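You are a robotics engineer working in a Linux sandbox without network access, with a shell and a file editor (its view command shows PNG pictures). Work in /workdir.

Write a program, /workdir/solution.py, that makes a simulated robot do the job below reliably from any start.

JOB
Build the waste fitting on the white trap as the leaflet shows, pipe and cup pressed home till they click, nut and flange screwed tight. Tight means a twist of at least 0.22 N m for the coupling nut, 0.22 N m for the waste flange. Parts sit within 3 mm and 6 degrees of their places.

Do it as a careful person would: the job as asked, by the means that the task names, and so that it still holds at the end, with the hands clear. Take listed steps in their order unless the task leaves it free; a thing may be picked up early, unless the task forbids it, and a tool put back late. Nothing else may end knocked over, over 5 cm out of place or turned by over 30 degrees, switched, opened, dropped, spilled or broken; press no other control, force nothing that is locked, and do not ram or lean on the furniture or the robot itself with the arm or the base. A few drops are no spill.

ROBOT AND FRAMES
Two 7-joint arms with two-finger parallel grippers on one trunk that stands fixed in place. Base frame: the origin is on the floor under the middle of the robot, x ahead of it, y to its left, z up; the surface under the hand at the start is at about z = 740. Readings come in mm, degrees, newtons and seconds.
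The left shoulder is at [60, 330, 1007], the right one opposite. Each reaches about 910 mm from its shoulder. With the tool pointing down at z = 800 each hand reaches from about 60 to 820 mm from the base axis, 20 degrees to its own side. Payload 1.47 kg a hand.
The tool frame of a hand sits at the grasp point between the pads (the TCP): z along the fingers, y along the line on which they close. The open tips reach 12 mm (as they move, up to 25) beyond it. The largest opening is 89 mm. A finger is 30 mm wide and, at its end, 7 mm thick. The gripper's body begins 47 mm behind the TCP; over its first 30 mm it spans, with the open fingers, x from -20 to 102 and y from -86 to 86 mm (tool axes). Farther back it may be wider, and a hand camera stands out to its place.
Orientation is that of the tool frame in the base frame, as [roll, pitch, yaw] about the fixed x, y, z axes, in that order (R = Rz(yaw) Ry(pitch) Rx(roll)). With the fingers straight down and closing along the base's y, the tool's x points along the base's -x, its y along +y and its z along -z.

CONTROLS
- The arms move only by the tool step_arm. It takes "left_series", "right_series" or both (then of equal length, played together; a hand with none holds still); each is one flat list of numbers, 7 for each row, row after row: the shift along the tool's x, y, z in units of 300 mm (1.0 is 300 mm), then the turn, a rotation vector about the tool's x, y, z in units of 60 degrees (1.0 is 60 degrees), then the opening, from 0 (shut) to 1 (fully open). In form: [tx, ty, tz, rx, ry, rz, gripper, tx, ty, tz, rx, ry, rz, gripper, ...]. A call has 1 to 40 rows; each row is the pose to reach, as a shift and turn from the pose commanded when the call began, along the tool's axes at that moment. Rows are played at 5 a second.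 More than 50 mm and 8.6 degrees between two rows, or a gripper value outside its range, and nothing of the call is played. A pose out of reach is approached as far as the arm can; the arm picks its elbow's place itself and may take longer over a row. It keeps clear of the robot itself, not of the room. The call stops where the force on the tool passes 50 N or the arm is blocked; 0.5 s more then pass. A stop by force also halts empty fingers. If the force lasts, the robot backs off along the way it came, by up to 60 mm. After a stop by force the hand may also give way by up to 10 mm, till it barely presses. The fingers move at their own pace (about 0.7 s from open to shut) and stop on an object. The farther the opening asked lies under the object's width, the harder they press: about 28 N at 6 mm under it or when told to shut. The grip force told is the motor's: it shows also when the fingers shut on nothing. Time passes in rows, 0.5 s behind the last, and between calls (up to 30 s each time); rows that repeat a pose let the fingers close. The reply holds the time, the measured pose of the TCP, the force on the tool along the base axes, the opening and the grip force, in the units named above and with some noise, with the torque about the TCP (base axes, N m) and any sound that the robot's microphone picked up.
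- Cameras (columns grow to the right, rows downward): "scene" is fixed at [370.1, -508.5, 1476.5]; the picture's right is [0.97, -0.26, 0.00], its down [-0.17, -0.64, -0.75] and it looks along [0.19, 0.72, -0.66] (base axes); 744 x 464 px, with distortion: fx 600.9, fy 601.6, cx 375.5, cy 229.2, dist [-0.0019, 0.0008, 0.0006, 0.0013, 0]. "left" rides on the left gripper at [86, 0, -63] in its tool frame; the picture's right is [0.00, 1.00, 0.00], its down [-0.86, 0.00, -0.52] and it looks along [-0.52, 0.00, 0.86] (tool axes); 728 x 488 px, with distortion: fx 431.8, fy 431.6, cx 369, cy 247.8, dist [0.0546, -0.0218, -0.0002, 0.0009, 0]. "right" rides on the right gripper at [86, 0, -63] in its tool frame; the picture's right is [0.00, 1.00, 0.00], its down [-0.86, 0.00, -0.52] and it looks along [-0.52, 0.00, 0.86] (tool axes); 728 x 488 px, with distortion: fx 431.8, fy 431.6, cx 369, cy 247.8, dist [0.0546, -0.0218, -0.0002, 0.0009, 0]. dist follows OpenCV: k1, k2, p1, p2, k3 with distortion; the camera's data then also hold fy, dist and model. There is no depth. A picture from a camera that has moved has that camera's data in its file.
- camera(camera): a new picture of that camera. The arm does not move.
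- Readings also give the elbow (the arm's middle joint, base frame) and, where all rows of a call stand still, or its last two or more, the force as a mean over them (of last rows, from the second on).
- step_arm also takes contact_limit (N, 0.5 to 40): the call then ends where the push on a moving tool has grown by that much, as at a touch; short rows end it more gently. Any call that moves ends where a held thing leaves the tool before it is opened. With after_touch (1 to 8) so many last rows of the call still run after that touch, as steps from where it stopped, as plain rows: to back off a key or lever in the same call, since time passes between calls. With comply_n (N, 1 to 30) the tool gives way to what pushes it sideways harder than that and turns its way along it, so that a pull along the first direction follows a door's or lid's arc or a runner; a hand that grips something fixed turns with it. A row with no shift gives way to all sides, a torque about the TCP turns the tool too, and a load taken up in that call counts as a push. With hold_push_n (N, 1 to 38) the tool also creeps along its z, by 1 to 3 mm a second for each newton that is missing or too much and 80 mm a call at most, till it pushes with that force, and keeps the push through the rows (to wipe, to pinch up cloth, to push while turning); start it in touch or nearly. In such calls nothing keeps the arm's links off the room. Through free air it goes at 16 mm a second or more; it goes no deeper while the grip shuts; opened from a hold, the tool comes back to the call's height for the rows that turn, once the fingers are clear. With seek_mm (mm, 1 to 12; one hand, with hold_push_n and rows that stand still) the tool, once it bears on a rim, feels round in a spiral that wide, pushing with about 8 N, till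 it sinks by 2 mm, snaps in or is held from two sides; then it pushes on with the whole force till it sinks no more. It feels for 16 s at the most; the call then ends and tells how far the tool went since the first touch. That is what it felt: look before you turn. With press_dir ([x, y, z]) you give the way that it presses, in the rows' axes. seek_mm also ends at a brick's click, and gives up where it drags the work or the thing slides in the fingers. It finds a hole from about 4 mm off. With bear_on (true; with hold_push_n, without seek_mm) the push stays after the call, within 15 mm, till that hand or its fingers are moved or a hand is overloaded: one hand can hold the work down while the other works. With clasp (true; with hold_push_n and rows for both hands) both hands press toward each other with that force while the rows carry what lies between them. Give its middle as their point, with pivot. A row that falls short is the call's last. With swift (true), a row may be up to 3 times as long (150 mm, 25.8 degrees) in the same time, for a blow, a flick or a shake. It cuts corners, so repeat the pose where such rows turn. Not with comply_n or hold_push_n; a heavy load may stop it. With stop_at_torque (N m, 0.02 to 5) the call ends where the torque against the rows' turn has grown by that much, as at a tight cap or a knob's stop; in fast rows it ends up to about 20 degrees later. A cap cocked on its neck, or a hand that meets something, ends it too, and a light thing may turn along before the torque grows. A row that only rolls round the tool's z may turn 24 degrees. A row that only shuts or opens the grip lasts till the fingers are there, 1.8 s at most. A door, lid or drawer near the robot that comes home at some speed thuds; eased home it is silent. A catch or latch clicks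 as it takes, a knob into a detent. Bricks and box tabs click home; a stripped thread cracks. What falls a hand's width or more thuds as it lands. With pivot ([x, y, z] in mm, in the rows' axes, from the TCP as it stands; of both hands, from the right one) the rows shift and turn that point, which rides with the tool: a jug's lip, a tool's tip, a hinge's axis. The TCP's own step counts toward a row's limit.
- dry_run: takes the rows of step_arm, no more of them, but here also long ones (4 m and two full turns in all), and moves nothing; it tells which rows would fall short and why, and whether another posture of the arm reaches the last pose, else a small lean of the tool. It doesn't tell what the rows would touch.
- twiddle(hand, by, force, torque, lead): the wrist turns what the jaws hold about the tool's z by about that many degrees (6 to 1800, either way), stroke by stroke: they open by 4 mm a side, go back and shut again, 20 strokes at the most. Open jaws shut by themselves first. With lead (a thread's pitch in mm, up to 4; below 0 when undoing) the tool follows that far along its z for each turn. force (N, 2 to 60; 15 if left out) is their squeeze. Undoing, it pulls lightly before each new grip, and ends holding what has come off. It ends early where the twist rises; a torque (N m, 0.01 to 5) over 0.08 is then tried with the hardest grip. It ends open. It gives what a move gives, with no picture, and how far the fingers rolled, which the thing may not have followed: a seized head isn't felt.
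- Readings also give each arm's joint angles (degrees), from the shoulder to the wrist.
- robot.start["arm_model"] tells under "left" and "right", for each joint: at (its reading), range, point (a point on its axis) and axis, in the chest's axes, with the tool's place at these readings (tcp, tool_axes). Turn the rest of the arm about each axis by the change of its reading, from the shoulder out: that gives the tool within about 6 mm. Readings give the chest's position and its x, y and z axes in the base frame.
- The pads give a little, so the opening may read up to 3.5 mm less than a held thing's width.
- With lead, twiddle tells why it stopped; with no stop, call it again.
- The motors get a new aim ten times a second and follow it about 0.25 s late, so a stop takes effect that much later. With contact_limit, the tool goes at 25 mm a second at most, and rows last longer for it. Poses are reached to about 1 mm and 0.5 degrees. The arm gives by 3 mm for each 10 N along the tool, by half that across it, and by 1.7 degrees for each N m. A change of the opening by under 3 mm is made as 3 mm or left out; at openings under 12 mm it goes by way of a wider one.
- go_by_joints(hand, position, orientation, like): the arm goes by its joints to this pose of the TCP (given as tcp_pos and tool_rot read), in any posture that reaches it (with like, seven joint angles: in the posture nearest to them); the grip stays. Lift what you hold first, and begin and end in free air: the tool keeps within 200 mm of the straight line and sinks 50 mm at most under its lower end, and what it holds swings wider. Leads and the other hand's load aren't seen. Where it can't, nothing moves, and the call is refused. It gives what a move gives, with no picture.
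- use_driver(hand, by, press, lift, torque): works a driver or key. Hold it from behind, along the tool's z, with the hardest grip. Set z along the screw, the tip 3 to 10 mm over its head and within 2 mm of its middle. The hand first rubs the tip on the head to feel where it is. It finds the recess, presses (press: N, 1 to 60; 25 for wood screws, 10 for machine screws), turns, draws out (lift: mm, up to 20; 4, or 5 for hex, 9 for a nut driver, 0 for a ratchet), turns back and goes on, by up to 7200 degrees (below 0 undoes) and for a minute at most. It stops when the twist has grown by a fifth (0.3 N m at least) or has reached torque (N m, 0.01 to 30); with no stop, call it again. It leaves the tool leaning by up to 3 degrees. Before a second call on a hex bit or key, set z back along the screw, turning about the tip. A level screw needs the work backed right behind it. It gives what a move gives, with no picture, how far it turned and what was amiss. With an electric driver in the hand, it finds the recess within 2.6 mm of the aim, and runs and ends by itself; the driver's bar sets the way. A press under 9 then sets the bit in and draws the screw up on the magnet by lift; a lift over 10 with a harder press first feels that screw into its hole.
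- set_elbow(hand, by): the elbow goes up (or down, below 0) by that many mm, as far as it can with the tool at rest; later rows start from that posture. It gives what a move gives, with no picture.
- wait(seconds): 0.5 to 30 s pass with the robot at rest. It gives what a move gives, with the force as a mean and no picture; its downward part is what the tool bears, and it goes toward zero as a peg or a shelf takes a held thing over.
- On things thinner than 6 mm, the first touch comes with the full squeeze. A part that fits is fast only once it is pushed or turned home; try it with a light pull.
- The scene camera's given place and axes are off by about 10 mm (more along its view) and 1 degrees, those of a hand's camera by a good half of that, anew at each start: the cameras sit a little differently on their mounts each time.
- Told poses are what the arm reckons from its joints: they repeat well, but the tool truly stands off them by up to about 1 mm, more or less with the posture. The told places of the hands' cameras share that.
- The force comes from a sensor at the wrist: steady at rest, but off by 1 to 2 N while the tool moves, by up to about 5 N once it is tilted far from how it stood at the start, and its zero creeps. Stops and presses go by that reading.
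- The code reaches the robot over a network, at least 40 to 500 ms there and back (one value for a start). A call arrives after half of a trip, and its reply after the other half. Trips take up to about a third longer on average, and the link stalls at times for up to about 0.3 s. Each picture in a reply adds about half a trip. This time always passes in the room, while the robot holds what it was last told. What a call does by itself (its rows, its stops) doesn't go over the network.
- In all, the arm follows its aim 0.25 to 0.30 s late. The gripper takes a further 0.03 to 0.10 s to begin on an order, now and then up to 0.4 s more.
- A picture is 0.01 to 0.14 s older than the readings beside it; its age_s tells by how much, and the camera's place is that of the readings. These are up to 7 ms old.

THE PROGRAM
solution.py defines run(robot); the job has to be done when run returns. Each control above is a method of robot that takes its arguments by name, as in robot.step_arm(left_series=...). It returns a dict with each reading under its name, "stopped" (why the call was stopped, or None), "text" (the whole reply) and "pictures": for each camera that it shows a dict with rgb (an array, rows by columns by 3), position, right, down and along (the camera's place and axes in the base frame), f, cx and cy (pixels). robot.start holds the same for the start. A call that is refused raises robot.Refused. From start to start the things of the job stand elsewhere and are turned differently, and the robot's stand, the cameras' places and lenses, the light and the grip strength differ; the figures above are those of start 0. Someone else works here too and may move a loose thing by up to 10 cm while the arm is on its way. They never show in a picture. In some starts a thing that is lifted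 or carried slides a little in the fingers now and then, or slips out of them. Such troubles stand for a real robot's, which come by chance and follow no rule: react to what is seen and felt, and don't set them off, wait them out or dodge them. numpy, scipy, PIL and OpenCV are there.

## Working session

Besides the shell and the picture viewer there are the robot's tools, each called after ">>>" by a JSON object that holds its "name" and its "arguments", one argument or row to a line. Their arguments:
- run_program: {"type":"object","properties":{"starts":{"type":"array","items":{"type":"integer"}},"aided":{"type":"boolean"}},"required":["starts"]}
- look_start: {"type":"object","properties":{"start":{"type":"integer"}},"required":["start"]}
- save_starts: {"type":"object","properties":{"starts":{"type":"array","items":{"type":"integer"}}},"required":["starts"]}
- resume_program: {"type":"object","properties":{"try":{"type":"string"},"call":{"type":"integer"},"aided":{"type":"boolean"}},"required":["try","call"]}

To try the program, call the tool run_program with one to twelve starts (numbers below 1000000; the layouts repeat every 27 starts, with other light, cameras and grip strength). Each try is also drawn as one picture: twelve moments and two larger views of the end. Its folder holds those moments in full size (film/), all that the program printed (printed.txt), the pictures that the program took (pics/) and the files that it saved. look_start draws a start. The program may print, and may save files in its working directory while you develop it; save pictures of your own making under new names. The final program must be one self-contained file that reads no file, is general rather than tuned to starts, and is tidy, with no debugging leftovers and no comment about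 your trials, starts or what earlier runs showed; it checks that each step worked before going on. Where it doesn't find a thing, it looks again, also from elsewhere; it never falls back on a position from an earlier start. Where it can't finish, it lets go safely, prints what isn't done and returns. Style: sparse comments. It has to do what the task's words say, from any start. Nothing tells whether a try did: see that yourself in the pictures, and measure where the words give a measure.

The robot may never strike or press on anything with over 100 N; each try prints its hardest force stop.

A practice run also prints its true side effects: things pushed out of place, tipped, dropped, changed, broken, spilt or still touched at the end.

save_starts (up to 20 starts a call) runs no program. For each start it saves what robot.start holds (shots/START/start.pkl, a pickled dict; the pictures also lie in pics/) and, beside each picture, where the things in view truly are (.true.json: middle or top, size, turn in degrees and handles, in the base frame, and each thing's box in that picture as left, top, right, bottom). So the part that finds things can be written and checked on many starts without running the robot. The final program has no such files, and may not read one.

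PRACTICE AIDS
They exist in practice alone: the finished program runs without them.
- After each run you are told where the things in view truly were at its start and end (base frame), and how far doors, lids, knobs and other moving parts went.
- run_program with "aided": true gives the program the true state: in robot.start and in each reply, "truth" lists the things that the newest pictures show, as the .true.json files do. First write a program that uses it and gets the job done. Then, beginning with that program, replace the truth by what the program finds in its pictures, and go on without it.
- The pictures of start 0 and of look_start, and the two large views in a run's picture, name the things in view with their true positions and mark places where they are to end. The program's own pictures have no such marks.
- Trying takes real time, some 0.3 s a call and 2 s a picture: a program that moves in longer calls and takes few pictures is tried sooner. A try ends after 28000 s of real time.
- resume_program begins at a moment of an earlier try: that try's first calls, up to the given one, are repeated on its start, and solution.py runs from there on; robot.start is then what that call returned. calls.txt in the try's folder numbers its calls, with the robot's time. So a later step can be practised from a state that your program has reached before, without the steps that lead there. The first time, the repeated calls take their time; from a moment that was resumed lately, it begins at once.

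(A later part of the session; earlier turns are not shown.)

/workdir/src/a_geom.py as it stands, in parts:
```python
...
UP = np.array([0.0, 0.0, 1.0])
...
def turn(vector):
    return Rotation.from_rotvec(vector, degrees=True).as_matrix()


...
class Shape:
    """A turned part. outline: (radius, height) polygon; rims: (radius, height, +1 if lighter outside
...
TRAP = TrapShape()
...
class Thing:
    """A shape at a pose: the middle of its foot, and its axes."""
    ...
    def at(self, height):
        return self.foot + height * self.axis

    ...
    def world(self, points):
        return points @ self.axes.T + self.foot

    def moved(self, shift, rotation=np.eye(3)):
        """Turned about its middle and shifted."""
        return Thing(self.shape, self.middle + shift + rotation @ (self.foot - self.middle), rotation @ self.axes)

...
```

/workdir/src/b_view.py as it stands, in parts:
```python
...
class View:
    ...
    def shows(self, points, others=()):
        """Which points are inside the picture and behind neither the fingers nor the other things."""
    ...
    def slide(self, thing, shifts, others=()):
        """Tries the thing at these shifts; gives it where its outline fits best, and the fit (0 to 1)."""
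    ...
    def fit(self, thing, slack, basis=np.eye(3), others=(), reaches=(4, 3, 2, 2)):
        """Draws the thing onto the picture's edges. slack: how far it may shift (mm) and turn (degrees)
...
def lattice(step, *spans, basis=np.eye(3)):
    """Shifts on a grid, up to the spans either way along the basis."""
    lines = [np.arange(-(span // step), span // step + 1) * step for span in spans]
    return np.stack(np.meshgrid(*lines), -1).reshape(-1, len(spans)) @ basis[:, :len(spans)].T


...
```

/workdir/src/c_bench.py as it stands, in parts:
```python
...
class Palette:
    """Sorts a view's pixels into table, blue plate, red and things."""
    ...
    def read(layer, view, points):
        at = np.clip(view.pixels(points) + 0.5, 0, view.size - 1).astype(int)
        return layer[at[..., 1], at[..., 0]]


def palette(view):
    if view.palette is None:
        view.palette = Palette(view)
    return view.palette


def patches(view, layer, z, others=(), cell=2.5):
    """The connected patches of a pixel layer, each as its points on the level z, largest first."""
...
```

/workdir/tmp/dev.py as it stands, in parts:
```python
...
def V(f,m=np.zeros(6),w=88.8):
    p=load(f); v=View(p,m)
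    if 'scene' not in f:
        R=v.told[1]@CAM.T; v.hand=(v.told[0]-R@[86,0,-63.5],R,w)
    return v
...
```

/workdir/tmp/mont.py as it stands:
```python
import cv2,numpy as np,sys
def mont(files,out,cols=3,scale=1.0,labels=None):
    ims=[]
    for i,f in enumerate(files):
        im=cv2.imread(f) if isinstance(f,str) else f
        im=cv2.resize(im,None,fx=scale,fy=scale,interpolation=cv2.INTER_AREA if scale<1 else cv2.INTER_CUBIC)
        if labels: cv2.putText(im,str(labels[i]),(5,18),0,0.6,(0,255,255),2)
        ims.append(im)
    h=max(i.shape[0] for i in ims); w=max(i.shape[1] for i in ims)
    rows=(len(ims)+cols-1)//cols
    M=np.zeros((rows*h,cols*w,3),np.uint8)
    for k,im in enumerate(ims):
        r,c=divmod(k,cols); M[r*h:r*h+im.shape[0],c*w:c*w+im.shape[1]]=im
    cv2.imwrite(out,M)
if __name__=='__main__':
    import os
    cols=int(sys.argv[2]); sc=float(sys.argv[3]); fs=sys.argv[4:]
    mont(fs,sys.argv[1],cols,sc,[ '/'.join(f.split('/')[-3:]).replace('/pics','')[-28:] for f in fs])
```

```bash
cd /workdir && cat src/c_bench.py src/d_hand.py
```

```text
# ---------------------------------------------------------------- the bench

OUTLET = Shape([(0, 20), (17, 20), (17, 45), (23, 45), (23, 66), (17, 66), (17, 117), (0, 117)], [(17, 117, 0)])
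SIDE_TILT = {"pipe": 90, "seal": 90, "nut": 90, "cup": 78, "gasket": 90, "flange": 63, "plug": 76}
LEAFLET_SLOPE = 1.55


def resting(name, spot, tilt=0.0, toward=0.0):
    """The part with its middle over the spot, resting on that level, its axis tilted toward a bearing."""
    shape = SHAPES[name]
    axes = turn(heading(toward + 90) * tilt)
    lowest = (shape.outline @ [-np.sin(np.radians(tilt)), np.cos(np.radians(tilt))]).min()
    return Thing(shape, spot - lowest * UP - axes[:, 2] * [1, 1, 0] * shape.height / 2, axes)


class Palette:
    """Sorts a view's pixels into table, blue plate, red and things."""

    def __init__(self, view):
        smooth = np.log(cv2.GaussianBlur(view.image, (0, 0), 0.9) + 4)
        tint = smooth[..., [0, 2]] - smooth[..., 1:2]
        green = tint[::4, ::4][tint[::4, ::4].sum(2) < -0.2]
        table = np.median(green, 0) if len(green) > 100 else np.array([-0.22, -0.15])
        away = np.linalg.norm(tint - table, axis=2) / np.linalg.norm(table)
        light = np.exp(smooth[..., 1])
        bare = (away < 0.3).astype(np.float32)
        total, weight = (cv2.blur(layer, (121, 121)) for layer in (bare * light, bare))
        self.light = light / ((total + 1e-3 * np.median(light)) / (weight + 1e-3))
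        self.red = tint[..., 0] - table[0] > 0.65
        self.blue = (tint[..., 1] - tint[..., 0]) - (table[1] - table[0]) > 0.25
        self.blue &= tint[..., 1] - table[1] > 0.3
        self.things = ((away > 0.58) | (self.light < 0.42)) & ~self.blue

    @staticmethod
    def read(layer, view, points):
        at = np.clip(view.pixels(points) + 0.5, 0, view.size - 1).astype(int)
        return layer[at[..., 1], at[..., 0]]


def palette(view):
    if view.palette is None:
        view.palette = Palette(view)
    return view.palette


def patches(view, layer, z, others=(), cell=2.5):
    """The connected patches of a pixel layer, each as its points on the level z, largest first."""
    corners = view.on_level([[0, 0], [view.size[0], 0], [0, view.size[1]], view.size], z)[:, :2]
    low, high = np.maximum(corners.min(0), [200, -750]), np.minimum(corners.max(0), [1000, 750])
    if (high - low).min() < 4 * cell:
        return []
    x, y = np.meshgrid(np.arange(low[0], high[0], cell), np.arange(low[1], high[1], cell))
    points = np.dstack([x, y, np.full_like(x, z)])
    marked = Palette.read(layer, view, points)
    marked[marked] = view.shows(points[marked])
    for other in others:
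        behind = np.zeros_like(marked)
        behind[marked] = other.shape.hides(other.own(points[marked]), other.own(view.eye))
        marked &= cv2.dilate(behind.astype(np.uint8), np.ones((5, 5), np.uint8)) == 0
    count, labels = cv2.connectedComponents(cv2.dilate(marked.astype(np.uint8), np.ones((2, 2), np.uint8)))
    sizes = np.bincount(labels[marked], minlength=count) * cell ** 2
    return [points[marked & (labels == k)] for k in np.argsort(-sizes) if k and sizes[k] > 130]


def band_shows(view, pipe):
    """Whether the pipe's black band is at the end where this pose has it."""
    def shade(height):
        points = circle(16.2, height, 36)[0]
        points = pipe.world(points[(points * unit(pipe.own(view.eye) - points) * [1, 1, 0]).sum(1) > 4])
        points = points[view.shows(points)]
        return np.median(view.colours(view.pixels(points))[:, 1]) if len(points) > 2 else np.nan

    here, there = (min(shade(h + d) for d in (-1, 0, 1)) / shade(beside) for h, beside in ((64.2, 58), (7.8, 14)))
    return here < 0.75 if np.isnan(there) else there > 0.88 if np.isnan(here) else here < there - 0.1


def likeness(view, name, thing, others=()):
    """How well the colours in and around the thing's silhouette suit this part (0 to 1)."""
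    colours = palette(view)
    span = int(np.hypot(thing.shape.radius, thing.shape.height / 2)) + 12
    gaze = unit(thing.middle - view.eye)
    side = 2 * (span // 2) + 1
    points = thing.middle + 45 * gaze + lattice(2, span, span, basis=swing(UP, gaze)) * (
        1 + 45 / np.linalg.norm(thing.middle - view.eye))
    covered = thing.shape.hides(thing.own(points), thing.own(view.eye)).reshape(side, side).astype(np.uint8)
    near, far = (cv2.dilate(covered, np.ones((k, k), np.uint8)).ravel() > 0 for k in (3, 7))
    shown = view.shows(points - 45 * unit(points - view.eye), others)
    inside, around = (covered.ravel() > 0) & shown, far & ~near & shown
    if inside.sum() < 0.45 * covered.sum() or around.sum() < 10:
        return 0.0
    filled = Palette.read(colours.things, view, points[inside]).mean()
    spilled = Palette.read(colours.things, view, points[around]).mean()
    red = Palette.read(colours.red, view, points[inside]).mean()
    light = np.percentile(Palette.read(colours.light, view, points[inside]), [40, 85])
    if name == "seal":
        suits = red > 0.35
    elif name == "gasket":
        suits = red < 0.2 and light[0] < 0.62
    else:
        suits = red < 0.2 and light[1] > (0.95 if name in ("pipe", "nut") else 0.55)
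    if name == "pipe" and abs(thing.axis[2]) < 0.8 and not band_shows(view, thing):
        suits = False
    return suits * min(1.0, filled / 0.7) * (1 - 0.8 * spilled)


class Bench:
    """What is known of the table, the trap, the leaflet and the parts."""

    def __init__(self):
        self.table = 740.0
        self.trap = None
        self.leaflet = None
        self.loose = {}
        self.built = {}

    def fixed(self):
        outlet = Thing(OUTLET, self.trap.at(56), swing(UP, self.trap.axes[:, 0]))
        return [self.trap, outlet, *self.built.values()]

    def find_trap(self, views):
        best = 0.35
        for view in views:
            for patch in patches(view, palette(view).blue, self.table + 5)[:2]:
                (x, y), (wide, long), tilt = cv2.minAreaRect(patch[:, :2].astype(np.float32))
                if min(wide, long) < 85 or max(wide, long) > 175:
                    continue
                tries = [Thing(TRAP, [x, y, self.table], turn(UP * (tilt + d))) for d in (0, 90)]
                trap = max((view.slide(t, lattice(1.5, 24, 24)) for t in tries), key=lambda found: found[1])[0]
                trap, support = view.fit(trap, [10, 10, 5, 0.01, 0.01, 5], reaches=(5, 4, 3, 2))
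                ends = trap.world(np.array([[[s * d, 0, 70] for d in (80, 90, 100)] for s in (1, -1)]))
                if support > best and view.shows(ends.reshape(-1, 3)).all():
                    ahead, behind = Palette.read(palette(view).things, view, ends).mean(1)
                    best = support
                    self.trap = trap.moved([0, 0, self.table - trap.foot[2]], turn(UP * 180 * (behind > ahead)))
        return self.trap is not None

    def find_leaflet(self, views):
        """Finds the line along which the leaflet's stand meets the table."""
        front = []
        for view in views:
            for patch in patches(view, palette(view).things, self.table, self.fixed()):
                if len(patch) > 900 and patch[:, 0].mean() > self.trap.foot[0] + 130:
                    patch = patch[np.argsort(patch[:, 0])]
                    front.append(patch[np.unique(patch[:, 1], return_index=True)[1]])
        if not front:
            return False
        front = np.vstack(front)
        lines = [(np.abs((front - point) @ heading(a)) < 5, a) for a in range(-30, 31) for point in front[::15]]
        on_line, toward = max(lines, key=lambda line: line[0].sum())
        axes = turn(UP * toward)
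        ahead, aside, _ = (front[on_line] @ axes).T
        self.leaflet = axes, np.median(ahead) - 2, np.percentile(aside, [1, 99]) + [-8, 8]
        return True

    def from_leaflet(self, points):
        axes, front, (right, left) = self.leaflet
        ahead, aside, z = (points @ axes).T
        over = (z - self.table - LEAFLET_SLOPE * (ahead - front)) / np.hypot(1, LEAFLET_SLOPE)
        return np.maximum(over, np.maximum(right - aside, aside - left))

    def sight(self, view, name, guess, span, others=()):
        """Fits a part that rests near the guess; gives it with a score."""
        scale = np.linalg.norm(guess.middle - view.eye) / view.focal[0]
        thing, rough = view.slide(guess, lattice(max(1.0, 2 * scale, span / 12), span, span), others)
        if rough < 0.18:
            return thing, 0.0
        lying = abs(guess.axis[2]) < 0.8
        thing, support = view.fit(thing, [5, 5, 1, 0.7, 0.7, 10 if lying else 0.01], others=others,
                                  reaches=(5, 4, 3, 2, 2) if lying or scale < 0.5 else (3, 2, 2))
        return thing, support * likeness(view, name, thing, others) if support > 0.25 else 0.0

    def seeds(self, view):
        found = []
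        for patch in patches(view, palette(view).things, self.table + 15, self.fixed()):
            if self.leaflet:
                patch = patch[self.from_leaflet(patch - 15 * UP) > 6]
            while 20 < len(patch) < 1500:
                middle = (patch.min(0) + patch.max(0)) / 2
                if np.ptp(patch, axis=0).max() > 95:
                    middle = patch[np.linalg.norm(patch - patch[0], axis=1) < 55].mean(0)
                found.append(np.r_[middle[:2], self.table])
                rest = patch[np.linalg.norm(patch - middle, axis=1) > 44]
                patch = rest if len(rest) < len(patch) else rest[:0]
        return found

    def sightings(self, view, names, upset):
        """Every (score, name, thing) that the view offers; with upset, also in unusual poses."""
        found, others = [], self.fixed()
        for seed in self.seeds(view):
            for name in names:
                poses = [(0, 0), (180, 0)] if upset else [(0, 0)] * (name != "pipe")
                if upset or name == "pipe":
                    poses += [(SIDE_TILT[name], toward) for toward in range(0, 360, 15)]
                rough = [view.slide(resting(name, seed, *pose), lattice(2, 12, 12) if pose[0] % 180
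                                    else lattice(1.5, 18, 18), others) for pose in poses]
                rough.sort(key=lambda entry: -entry[1])
                for guess, fit in rough[:4]:
                    thing, score = self.sight(view, name, guess, 3, others) if fit > 0.15 else (guess, 0)
                    if score > 0.25:
                        found.append((score, name, thing))
        return found


# ---------------------------------------------------------------- arms

class Chain:
    """An arm's kinematics."""

    def __init__(self, start, side):
        model = start["arm_model"][side]
        chest, origin = np.array(start["chest axes"], float).T, np.array(start["chest position"], float)
        self.zero, self.limits = np.array(model["at"], float), np.array(model["range"], float)
        self.points = np.array(model["point"]) @ chest.T + origin
        self.spindles = unit(np.array(model["axis"]) @ chest.T)
        self.crosses = [np.cross(np.eye(3), spindle) for spindle in self.spindles]
        self.place, self.axes = chest @ model["tcp"] + origin, chest @ np.array(model["tool_axes"]).T
        self.shoulder, self.sense = self.points[0], np.sign(self.spindles[0, 2])

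    def forward(self, joints):
        rotation, shift, points, spindles = np.eye(3), np.zeros(3), [], []
        for cross, spindle, point, a in zip(self.crosses, self.spindles, self.points, np.radians(joints - self.zero)):
            points.append(rotation @ point + shift)
            spindles.append(rotation @ spindle)
            step = np.eye(3) + np.sin(a) * cross + (1 - np.cos(a)) * cross @ cross
            rotation, shift = rotation @ step, shift + rotation @ (point - step @ point)
        return rotation @ self.place + shift, rotation @ self.axes, np.array(points), np.array(spindles)

    def azimuth(self, place):
        return bearing(place - self.shoulder)

    def solve(self, place, axes):
        """Joint angles with the elbow up that reach the pose well inside all limits, or None."""
        azimuth = self.azimuth(place - 200 * axes[:, 2])
        twist = wrap(attitude_of(axes)[0] - azimuth)
        joints = np.array([self.sense * azimuth, 25, 0, 95, 0, 60, -self.sense * twist])
        ease = np.array([1, 1, 0.2, 1, 1, 1, 1])
        low, high = self.limits[:, 0] + [12, 10, 10, 33, 10, 10, 12], self.limits[:, 1] - 12
        for _ in range(30):
            reached, rotation, points, spindles = self.forward(joints)
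            error = np.r_[(place - reached) / 300, np.radians(turn_of(axes @ rotation.T))]
            if np.linalg.norm(error) < 2e-3:
                return joints
            rates = np.r_[np.cross(spindles, reached - points).T / 300, spindles.T]
            step = ease * (rates.T @ np.linalg.solve(rates * ease @ rates.T + 1e-3 * np.eye(6), error))
            joints = np.clip(joints + np.degrees(step) * min(1, 0.5 / np.abs(step).max()), low, high)
        return None


class Hand:
    """One arm with its gripper and camera."""

    def __init__(self, robot, side):
        self.robot, self.side = robot, side
        self.chain = Chain(robot.start, side)
        self.mount = np.zeros(6)
        self.asked = FULL_OPENING
        self.note(robot.start)

    def note(self, reply):
        self.reply = reply
        self.place = np.array(reply[self.side + "_tcp_pos"], float)
        self.axes = Rotation.from_euler("xyz", reply[self.side + "_tool_rot"], degrees=True).as_matrix()
        self.opening = float(reply[self.side + "_grip_width"])
        self.force = np.array(reply[self.side + "_contact_force"], float)
        self.joints = np.array(reply[self.side + "_joint angles"], float)
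        return reply

    def look(self):
        picture = self.robot.camera(camera=self.side)["pictures"][self.side]
        return View(picture, self.mount, (self.place, self.axes, self.opening))

    def play(self, poses, **options):
        """Plays poses (place, axes) as one call's rows; tells whether the call was stopped."""
        grip = float(np.clip(self.asked / FULL_OPENING, 0, 1))
        series = [float(value) for place, axes in poses
                  for value in (*((place - self.place) @ self.axes / 300), *(turn_of(self.axes.T @ axes) / 60), grip)]
        return bool(self.note(self.robot.step_arm(**{self.side + "_series": series}, **options))["stopped"])

    def path(self, waypoints, step=35.0):
        """Poses along straight lines; the tool turns the way that the wrist's range allows."""
        def state(place, axes):
            angles, azimuth = attitude_of(axes), self.chain.azimuth(place - 200 * axes[:, 2])
            return np.r_[place, azimuth + wrap(angles[0] - azimuth), angles[1:]]

        poses, last = [], state(self.place, self.axes)
        for waypoint in waypoints:
            goal = state(*waypoint)
            change = goal - last
            count = int(max(1, np.ceil(np.linalg.norm(change[:3]) / step), np.ceil(np.abs(change[3:]).sum() / 8)))
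            between = (last + change * k / count for k in range(1, count + 1))
            poses += [(s[:3], attitude(*s[3:])) for s in between]
            last = goal
        return poses

    def glide(self, *waypoints, step=35.0, **options):
        poses = self.path(waypoints, step)
        while poses:
            count = 40
            while count > 20 and max(np.linalg.norm(turn_of(self.axes.T @ a)) for _, a in poses[:count]) > 160:
                count -= 5
            if self.play(poses[:count], **options):
                return True
            poses = poses[count:]
        return False

    def shift(self, by, step=35.0, **options):
        return self.glide((self.place + by, self.axes), step=step, **options)

    def settle(self, place, axes, tolerance=0.4, point=np.zeros(3), tries=6):
        """Corrects till the point (tool frame) stands sideways within the tolerance of where it should."""
        for _ in range(tries):
            error = self.place + self.axes @ point - place - axes @ point
            if np.hypot(*error[:2]) < tolerance and abs(error[2]) < 1.2:
                return
            askew = np.linalg.norm(turn_of(axes @ self.axes.T)) > 0.7
            self.play([(place, axes) if askew else (self.place - 0.8 * error, self.axes)])

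    def jaws(self, opening, rows=3):
        self.asked = opening
        self.play([(self.place, self.axes)] * rows)

    def repose(self, place, axes):
        """Goes by the joints into the posture with the elbow up."""
        joints = self.chain.solve(place, axes)
        if joints is None:
            raise Trouble("a pose is out of reach")
        angles = Rotation.from_matrix(axes).as_euler("xyz", degrees=True)
        self.note(self.robot.go_by_joints(hand=self.side, position=place.tolist(), orientation=angles.tolist(),
                                          like=joints.tolist()))
```

```bash
cd /workdir && cat tmp/dev.py tmp/t4.py tmp/x_common.py tmp/x1.py tmp/x2.py tmp/build.sh
```

```text
import sys,glob,time,json,pickle; sys.path.insert(0,'/workdir/tmp')
exec(''.join(open(f).read() for f in sorted(glob.glob('/workdir/src/[a-z]_*.py'))))
from cam0 import load
from mont import mont
np.set_printoptions(precision=2,suppress=True,linewidth=170)
CAM=np.array([[0,1,0],[-.8559,0,-.5172],[-.5172,0,.8559]]).T
def V(f,m=np.zeros(6),w=88.8):
    p=load(f); v=View(p,m)
    if 'scene' not in f:
        R=v.told[1]@CAM.T; v.hand=(v.told[0]-R@[86,0,-63.5],R,w)
    return v
def TR(s):
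    T={}
    for f in glob.glob(f'/workdir/shots/{s%27}/pics/*.true.json'):
        for t in json.load(open(f))['things']:
            if ' ' in t['name']: T[t['name'].split()[1]]=t
    return T
def draw(v,things,others=(),sc=1):
    im=cv2.resize(np.clip(v.image[...,::-1]*1.2,0,255).astype('u1'),None,fx=sc,fy=sc)
    for t in things:
        for p in (v.pixels(t.world(v.outline(t,others)[0]))+.5)*sc-.5: cv2.circle(im,(int(round(p[0])),int(round(p[1]))),0 if sc==1 else 1,(0,255,255),-1)
    return im
from dev import *
for s in map(int,sys.argv[1:]):
    t0=time.time(); vs=[V(f) for f in sorted(glob.glob(f'runs/009_start{s}/pics/*.png'))[3:]]
    b=Bench(); b.find_trap(vs); b.find_leaflet(vs); T=TR(s)
    print(s,b.trap.foot,round(bearing(b.trap.axes[:,0]),1),'leaf',bearing(b.leaflet[0][:,0]),b.leaflet[1:],round(time.time()-t0,1))
    S=[x for v in vs for x in b.sightings(v,list(SHAPES),False)]
    line=''
    for n in SHAPES:
        ok=[x[0] for x in S if x[1]==n and np.linalg.norm(x[2].middle[:2]-T[n]['centre'][:2])<16]
        bad=[(x[0],min(T,key=lambda k:np.linalg.norm(x[2].middle[:2]-T[k]['centre'][:2]))) for x in S if x[1]==n and np.linalg.norm(x[2].middle[:2]-T[n]['centre'][:2])>=16]
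        line+=' %s %.2f(%d)'%(n,max(ok or [0]),len(ok))+(' BAD %.2f@%s'%max(bad) if bad else '')+' |'
    print('   ',line,sorted({round(bearing(x[2].axis)/10)*10 for x in S if x[1]=='pipe'}),round(time.time()-t0,1))

import pickle
np.set_printoptions(precision=2, suppress=True, linewidth=170)
def say(h, tag):
    extra = [l for l in h.reply['text'].split('\n') if not l.startswith(('left_', 'right_', 'chest', 'clock'))]
    print(tag, h.reply['clock'], h.place, attitude_of(h.axes), 'w', h.opening, 'gf', h.reply[h.side + '_grip_force'], 'F', h.force, 'M', h.reply[h.side + '_moment'], h.joints, extra)
def truth(robot, name, cam='scene'):
    T = {t['name'].split()[1]: t for t in robot.camera(camera=cam)['truth'] if ' ' in t['name']}
    return T.get(name)
def calib(h, guess):
    az = h.chain.azimuth(guess.foot); views = []
    for yaw, lean, z in ((-110, 0, 160), (0, 25, 190), (110, 0, 160)):
        R = attitude(az + yaw, lean)
        h.glide((guess.foot + UP * 60 - (z - 60) * R[:, 2], R)); views.append(h.look())
    h.mount, h.trap = calibrate(views, guess); print('calib', h.side, h.mount.tolist(), h.trap.foot.tolist(), bearing(h.trap.axes[:, 0]))
def run(robot):
    L, R = Hand(robot, 'left'), Hand(robot, 'right')
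    R.repose(np.array([480, -330, 1000.]), attitude(0)); say(R, 'repose')
    L.repose(np.array([480, 400, 1000.]), attitude(0)); say(L, 'repose')
    guess = Thing(TRAP, [600, 50, 740])
    calib(R, guess); R.glide((np.array([400, -420, 950.]), attitude(0)))
    calib(L, guess)
    L.glide((np.array([668, 300, 900.]), attitude(0)))
    t = truth(robot, 'pipe', 'left'); print(t)
    a = heading(t['yaw'] + 90); pipe = Thing(SHAPES['pipe'], np.array(t['centre']) - 36 * a, swing(UP, a))
    A = attitude(bearing(-a), 45); grasp = np.array([-5.8, 0, 15.4])
    L.asked = 60
    L.glide((pipe.at(52) - A @ grasp - 50 * A[:, 2], A)); say(L, 'hover')
    v = L.look(); pipe, s = v.slide(pipe, lattice(1, 8, 8)); pipe, s2 = v.fit(pipe, [5, 5, .3, .1, .1, 5]); print(pipe.middle, pipe.axis, s, s2)
    A = attitude(bearing(-pipe.axis), 45); L.asked = 46
    goal = pipe.at(52) - A @ grasp
    L.glide((goal + 25 * UP, A)); L.glide((goal, A), step=5, contact_limit=8); say(L, 'down')
    L.settle(goal, A); say(L, 'settled')
    L.jaws(0); say(L, 'shut')
    held = pipe.into(L.place, L.axes)
    L.shift(120 * UP); say(L, 'lifted')
    v = L.look(); p, s = v.fit(held.out_of(L.place, L.axes), [3, 1, 3, 1, 5, 1], L.axes); h2 = p.into(L.place, L.axes); print(held.foot, held.axis, h2.foot, h2.axis, s)
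    B = attitude(60, -45); B = swing(B @ h2.axis, UP) @ B
    mouth = L.trap.at(TRAP.MOUTH)
    L.glide((mouth + 60 * UP - B @ h2.foot, B)); say(L, 'over')
    L.glide((mouth + 12 * UP - B @ h2.foot, B)); say(L, 'over')
    v = L.look(); p, s = v.fit(h2.out_of(L.place, L.axes), [3, 1, 3, 1, 5, 1], L.axes); h2 = p.into(L.place, L.axes); print(h2.foot, h2.axis, s)
    B = swing(L.axes @ h2.axis, UP) @ L.axes
    L.settle(mouth + 4 * UP - B @ h2.foot, B, point=h2.foot); say(L, 'settled'); print(h2.out_of(L.place, L.axes).foot - mouth)
    robot.camera(camera='scene')
    for i in range(8):
        L.shift(-4 * UP, step=1, contact_limit=6); say(L, 'in'); print(h2.out_of(L.place, L.axes).foot - mouth)
        if L.reply['stopped']: break
    L.look(); print(truth(robot, 'pipe'))
def run(robot):
    L, R = Hand(robot, 'left'), Hand(robot, 'right')
    R.repose(np.array([480, -330, 1020.]), attitude(0, 22)); L.repose(np.array([480, 330, 1020.]), attitude(0, 22))
    for h, s in ((L, 1), (R, -1)):
        for x, y in ((480, 330), (660, 330), (660, 70), (480, 70)):
            h.glide((np.array([x, s * y, 1020.]), attitude(0, 22))); h.look()
        h.glide((np.array([380, s * 400, 1020.]), attitude(0)))
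#!/bin/bash
cd /workdir; cat src/[a-z]_*.py "$@" > solution.py; python3 -m py_compile solution.py
```

```bash
cd /workdir && ls runs/009_start27/pics | head -30 && python3 tmp/mont.py tmp/m.png 4 0.5 $(ls runs/009_start27/pics/*.png | tail -8)
```

```text
000_left.json
000_left.png
000_right.json
000_right.png
000_scene.json
000_scene.png
005_left.json
005_left.png
007_left.json
007_left.png
010_left.json
010_left.png
012_left.json
012_left.png
016_right.json
016_right.png
018_right.json
018_right.png
020_right.json
020_right.png
023_right.json
023_right.png
```

View /workdir/tmp/m.png

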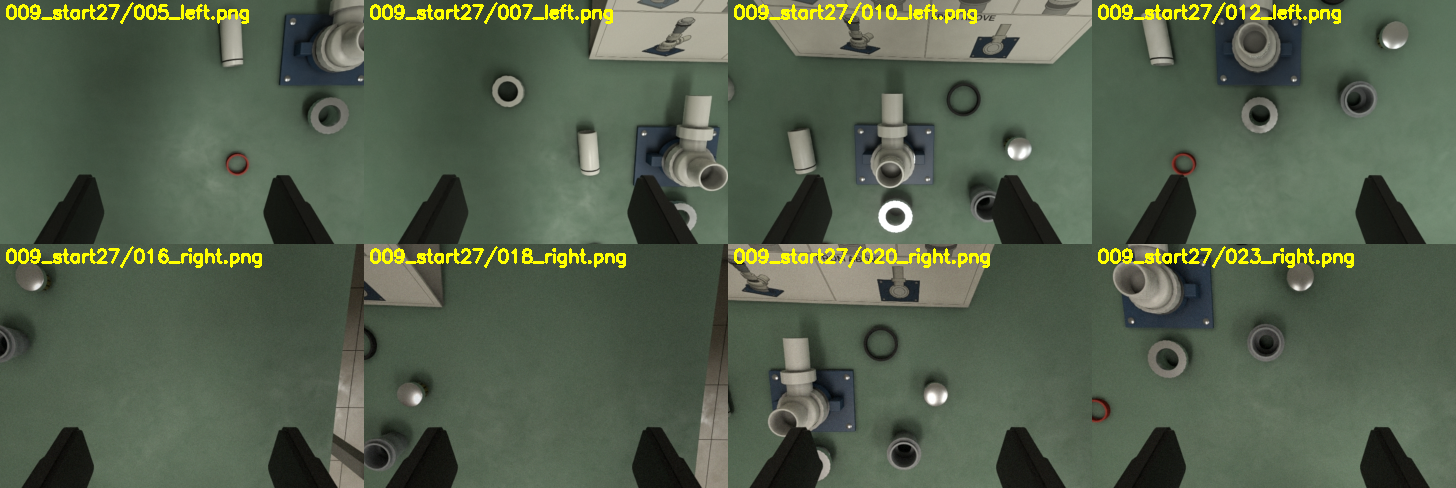

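```bash
cd /workdir && python3 - <<'E'
import re
s=open('src/c_bench.py').read()
s=s.replace("OUTLET = Shape([(0, 20), (17, 20), (17, 45), (23, 45), (23, 66), (17, 66), (17, 117), (0, 117)], [(17, 117, 0)])","OUTLET = Shape([(0, 20), (17, 20), (17, 44), (24, 44), (24, 64), (17, 64), (17, 112), (0, 112)], [(17, 112, 0)])")
s=s.replace("self.trap.at(56)","self.trap.at(45)")
old=s[s.index("        for view in views:\n            for patch in patches(view, palette(view).blue"):s.index("        return self.trap is not None")]
new='''        for view in views:
            blue = patches(view, palette(view).blue, self.table + 5)
            for first in blue[:2]:
                plate = np.vstack([p for p in blue if np.linalg.norm(p.mean(0) - first.mean(0)) < 130])
                (x, y), (wide, long), tilt = cv2.minAreaRect(plate[:, :2].astype(np.float32))
                if min(wide, long) < 85 or max(wide, long) > 175:
                    continue
                tries = [Thing(TRAP, [x, y, self.table], turn(UP * (tilt + d))) for d in (0, 90)]
                trap = max((view.slide(t, lattice(1.5, 24, 24)) for t in tries), key=lambda found: found[1])[0]
                trap, support = view.fit(trap, [10, 10, 5, 0.01, 0.01, 5], reaches=(5, 4, 3, 2))
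                ends = trap.world(np.array([[[s * d, 0, 55] for d in (75, 85, 95)] for s in (1, -1)]))
                if support > best and view.shows(ends.reshape(-1, 3)).all():
                    ahead, behind = Palette.read(palette(view).things, view, ends).mean(1)
                    best = support
                    self.trap = trap.moved([0, 0, self.table - trap.foot[2]], turn(UP * 180 * (behind > ahead)))
'''
s=s.replace(old,new)
open('src/c_bench.py','w').write(s)
E
python3 tmp/t4.py 27 33 2>&1 | tail
```

```text
Traceback (most recent call last):
  File "/workdir/tmp/t4.py", line 4, in <module>
    b=Bench(); b.find_trap(vs); b.find_leaflet(vs); T=TR(s)
                                ~~~~~~~~~~~~~~^^^^
  File "<string>", line 498, in find_leaflet
  File "<string>", line 472, in fixed
AttributeError: 'NoneType' object has no attribute 'at'
```

```bash
cd /workdir && cat > tmp/t5.py <<'E'
from dev import *
out=[]
for s in map(int,sys.argv[1:]):
    v=V(sorted(glob.glob(f'runs/009_start{s}/pics/*.png'))[5])
    P=palette(v)
    im=np.clip(v.image[...,::-1],0,255).astype('u1').copy()
    im[P.things]=(255,255,255); im[P.blue]=(255,0,0); im[P.red]=(0,0,255)
    cv2.imwrite(f'tmp/pal{s}.png',im); out.append(f'tmp/pal{s}.png')
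    print([ (len(p),p.mean(0)) for p in patches(v,P.blue,745)])
    sm=np.log(v.image+4); t=sm[...,[0,2]]-sm[...,1:2]
    print(t[340,275],t[300,100],v.image[340,275],v.image[300,100])
E
python3 tmp/t5.py 27 33 35 38; python3 tmp/mont.py tmp/m.png 2 0.7 tmp/pal27.png tmp/pal33.png tmp/pal35.png tmp/pal38.png
```

```text
[(53, array([615.6 ,  67.74, 745.  ])), (51, array([780.19, -38.15, 745.  ])), (45, array([779.93, -79.66, 745.  ])), (22, array([604.34, 150.33, 745.  ]))]
[-0.1   0.09] [-0.19 -0.21] [71.1  79.09 87.22] [64.9  79.15 63.26]
[(177, array([625.08, -11.46, 745.  ])), (74, array([ 803.49, -164.23,  745.  ])), (38, array([811.04,  40.25, 745.  ])), (35, array([608.43,  82.12, 745.  ])), (27, array([ 790.69, -194.46,  745.  ]))]
[-0.2  -0.17] [-0.22 -0.21] [67.83 83.3  69.93] [56.95 71.76 57.38]
[(121, array([626.98,  -9.1 , 745.  ])), (77, array([815.09, -29.53, 745.  ])), (75, array([818.08,  13.  , 745.  ]))]
[-0.14 -0.22] [-0.15 -0.25] [ 90.47 104.86  83.19] [66.19 77.21 59.15]
[(162, array([ 621.63, -107.65,  745.  ])), (95, array([ 809.52, -173.51,  745.  ])), (77, array([608.73, -16.03, 745.  ])), (36, array([818.61,  34.01, 745.  ])), (31, array([642.9 , -28.15, 745.  ]))]
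[-0.19 -0.16] [-0.2 -0.2] [ 94.78 115.4   97.57] [77.66 95.72 77.86]
```

View /workdir/tmp/m.png

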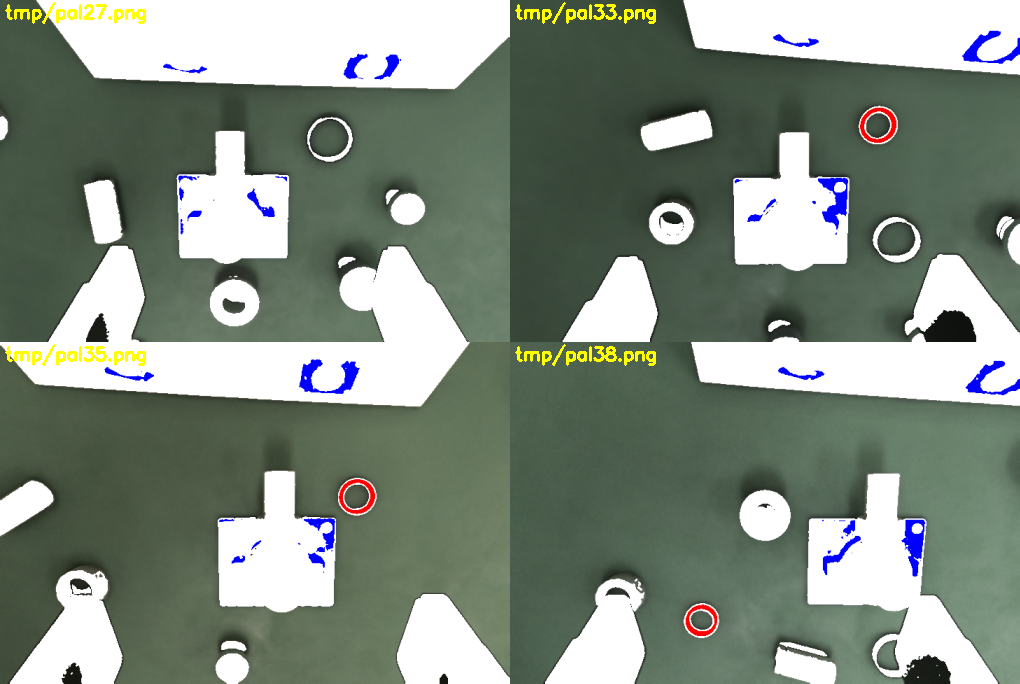

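```bash
cd /workdir && sed -i 's/(table\[1\] - table\[0\]) > 0.25/(table[1] - table[0]) > 0.11/; s/self.blue &= tint\[..., 1\] - table\[1\] > 0.3/self.blue \&= tint[..., 1] - table[1] > 0.2/' src/c_bench.py && python3 tmp/t5.py 27 28 29 30 31 32 33 34 35 36 37 38 >/dev/null; python3 tmp/mont.py tmp/m.png 4 0.45 tmp/pal??.png;  python3 tmp/t4.py 27 33 2>&1 | tail
```

```text
27 [598.05 102.38 740.  ] -0.2 leaf -1.0 (np.float64(759.5234459801073), array([-153.55,  278.39])) 1.0
     pipe 0.83(16) BAD 0.40@cup | seal 0.90(3) | nut 0.64(1) BAD 0.35@cup | cup 0.85(7) BAD 0.51@flange | gasket 0.71(2) | flange 0.82(4) BAD 0.58@cup | plug 0.77(6) BAD 0.37@cup | [-180, -170, -70, 0, 10] 15.8
33 [602.79  53.62 740.  ] -0.5 leaf -5.0 (np.float64(788.3641780313875), array([-199.61,  231.7 ])) 0.7
     pipe 0.80(10) BAD 0.45@plug | seal 0.90(3) | nut 0.80(6) BAD 0.36@cup | cup 0.76(4) BAD 0.45@flange | gasket 0.90(6) | flange 0.78(4) BAD 0.53@cup | plug 0.66(4) BAD 0.32@plug | [-150, -120, -90, -80, -60, 0, 30, 70, 90, 100] 18.6
```

View /workdir/tmp/m.png

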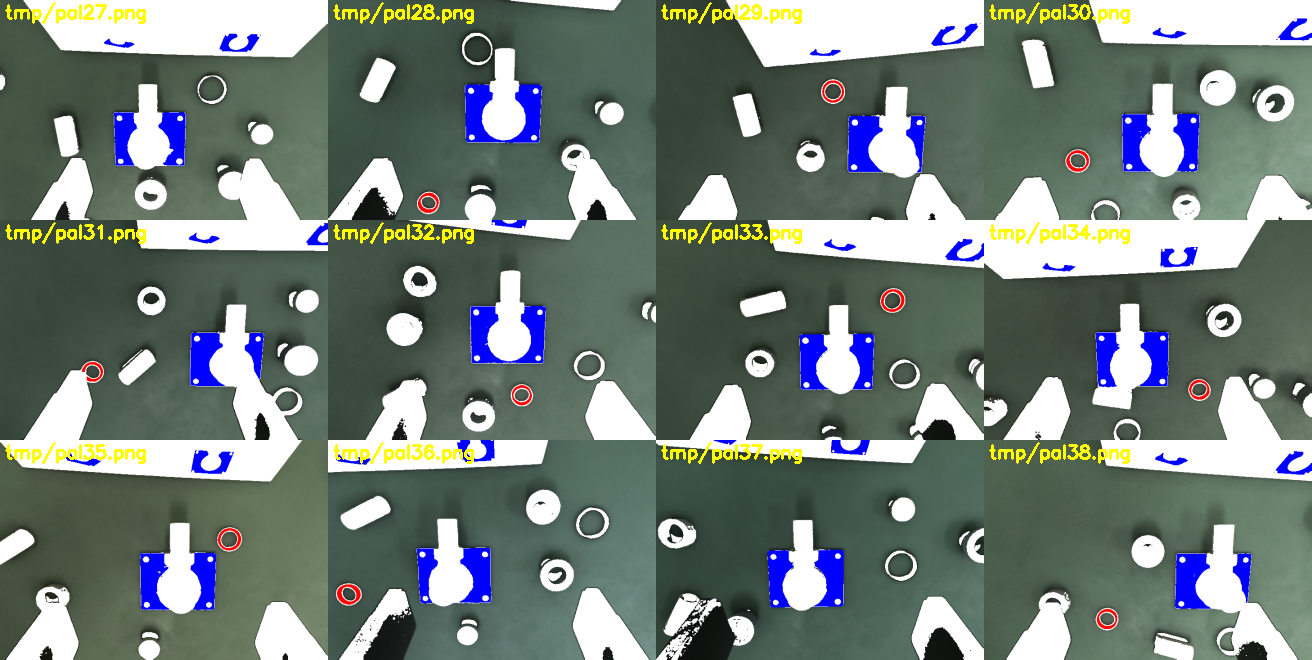

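```bash
cd /workdir && (OMP_NUM_THREADS=1 python3 tmp/t4.py 28 29 30 31 32 > tmp/o1.txt 2>&1 & OMP_NUM_THREADS=1 python3 tmp/t4.py 34 35 36 37 38 > tmp/o2.txt 2>&1; wait); cat tmp/o1.txt tmp/o2.txt
```

```text
Traceback (most recent call last):
  File "/workdir/tmp/t4.py", line 5, in <module>
    print(s,b.trap.foot,round(bearing(b.trap.axes[:,0]),1),'leaf',bearing(b.leaflet[0][:,0]),b.leaflet[1:],round(time.time()-t0,1))
                                                                          ~~~~~~~~~^^^
TypeError: 'NoneType' object is not subscriptable
34 [598.8  105.23 740.  ] -0.2 leaf 2.0 (np.float64(764.9473157888253), array([-113.16,  318.88])) 1.0
     pipe 0.80(12) BAD 0.46@flange | seal 0.98(6) | nut 0.73(3) BAD 0.36@cup | cup 0.67(3) BAD 0.38@nut | gasket 0.89(4) | flange 0.74(3) BAD 0.56@cup | plug 0.81(4) BAD 0.39@nut | [-100, -90, -10, 0, 10, 80, 90] 17.7
35 [596.99  48.57 740.  ] -0.4 leaf -4.0 (np.float64(785.8163564332999), array([-59.48, 387.63])) 0.8
     pipe 0.71(6) BAD 0.42@plug | seal 0.90(3) | nut 0.53(3) BAD 0.39@pipe | cup 0.59(2) BAD 0.41@flange | gasket 0.90(3) | flange 0.68(2) BAD 0.52@nut | plug 0.84(5) BAD 0.34@pipe | [-70, -60, -50, 0, 120] 12.5
36 [606.19 149.14 740.  ] 0.1 leaf 2.0 (np.float64(811.0587274467803), array([-41.36, 381.94])) 0.8
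     pipe 0.86(6) BAD 0.34@flange | seal 0.90(4) | nut 0.70(1) BAD 0.29@flange | cup 0.78(2) BAD 0.34@flange | gasket 0.86(3) | flange 0.72(5) BAD 0.50@cup | plug 0.80(4) BAD 0.32@pipe | [-180, -70, -60, -50, 110] 10.8
37 [603.12 100.57 740.  ] 0.7 leaf -4.0 (np.float64(814.4163751522733), array([-34.05, 411.  ])) 0.8
     pipe 0.71(11) BAD 0.37@cup | seal 0.60(2) | nut 0.52(2) BAD 0.58@cup | cup 0.82(5) BAD 0.39@nut | gasket 0.93(6) | flange 0.77(3) BAD 0.44@nut | plug 0.98(3) BAD 0.41@flange | [-160, -90, -80, -40, -30, -20, 0, 80, 120, 140, 150, 160, 170] 14.8
38 [597.25 -50.11 740.  ] 0.2 leaf -5.0 (np.float64(798.339014491102), array([-206.32,  223.88])) 0.8
     pipe 0.78(13) BAD 0.32@cup | seal 0.92(4) | nut 0.81(4) BAD 0.33@cup | cup 0.81(3) BAD 0.44@flange | gasket 0.89(4) | flange 0.56(2) BAD 0.58@cup | plug 0.60(4) BAD 0.47@nut | [-120, -110, -90, -40, 60, 70, 90] 14.3
```

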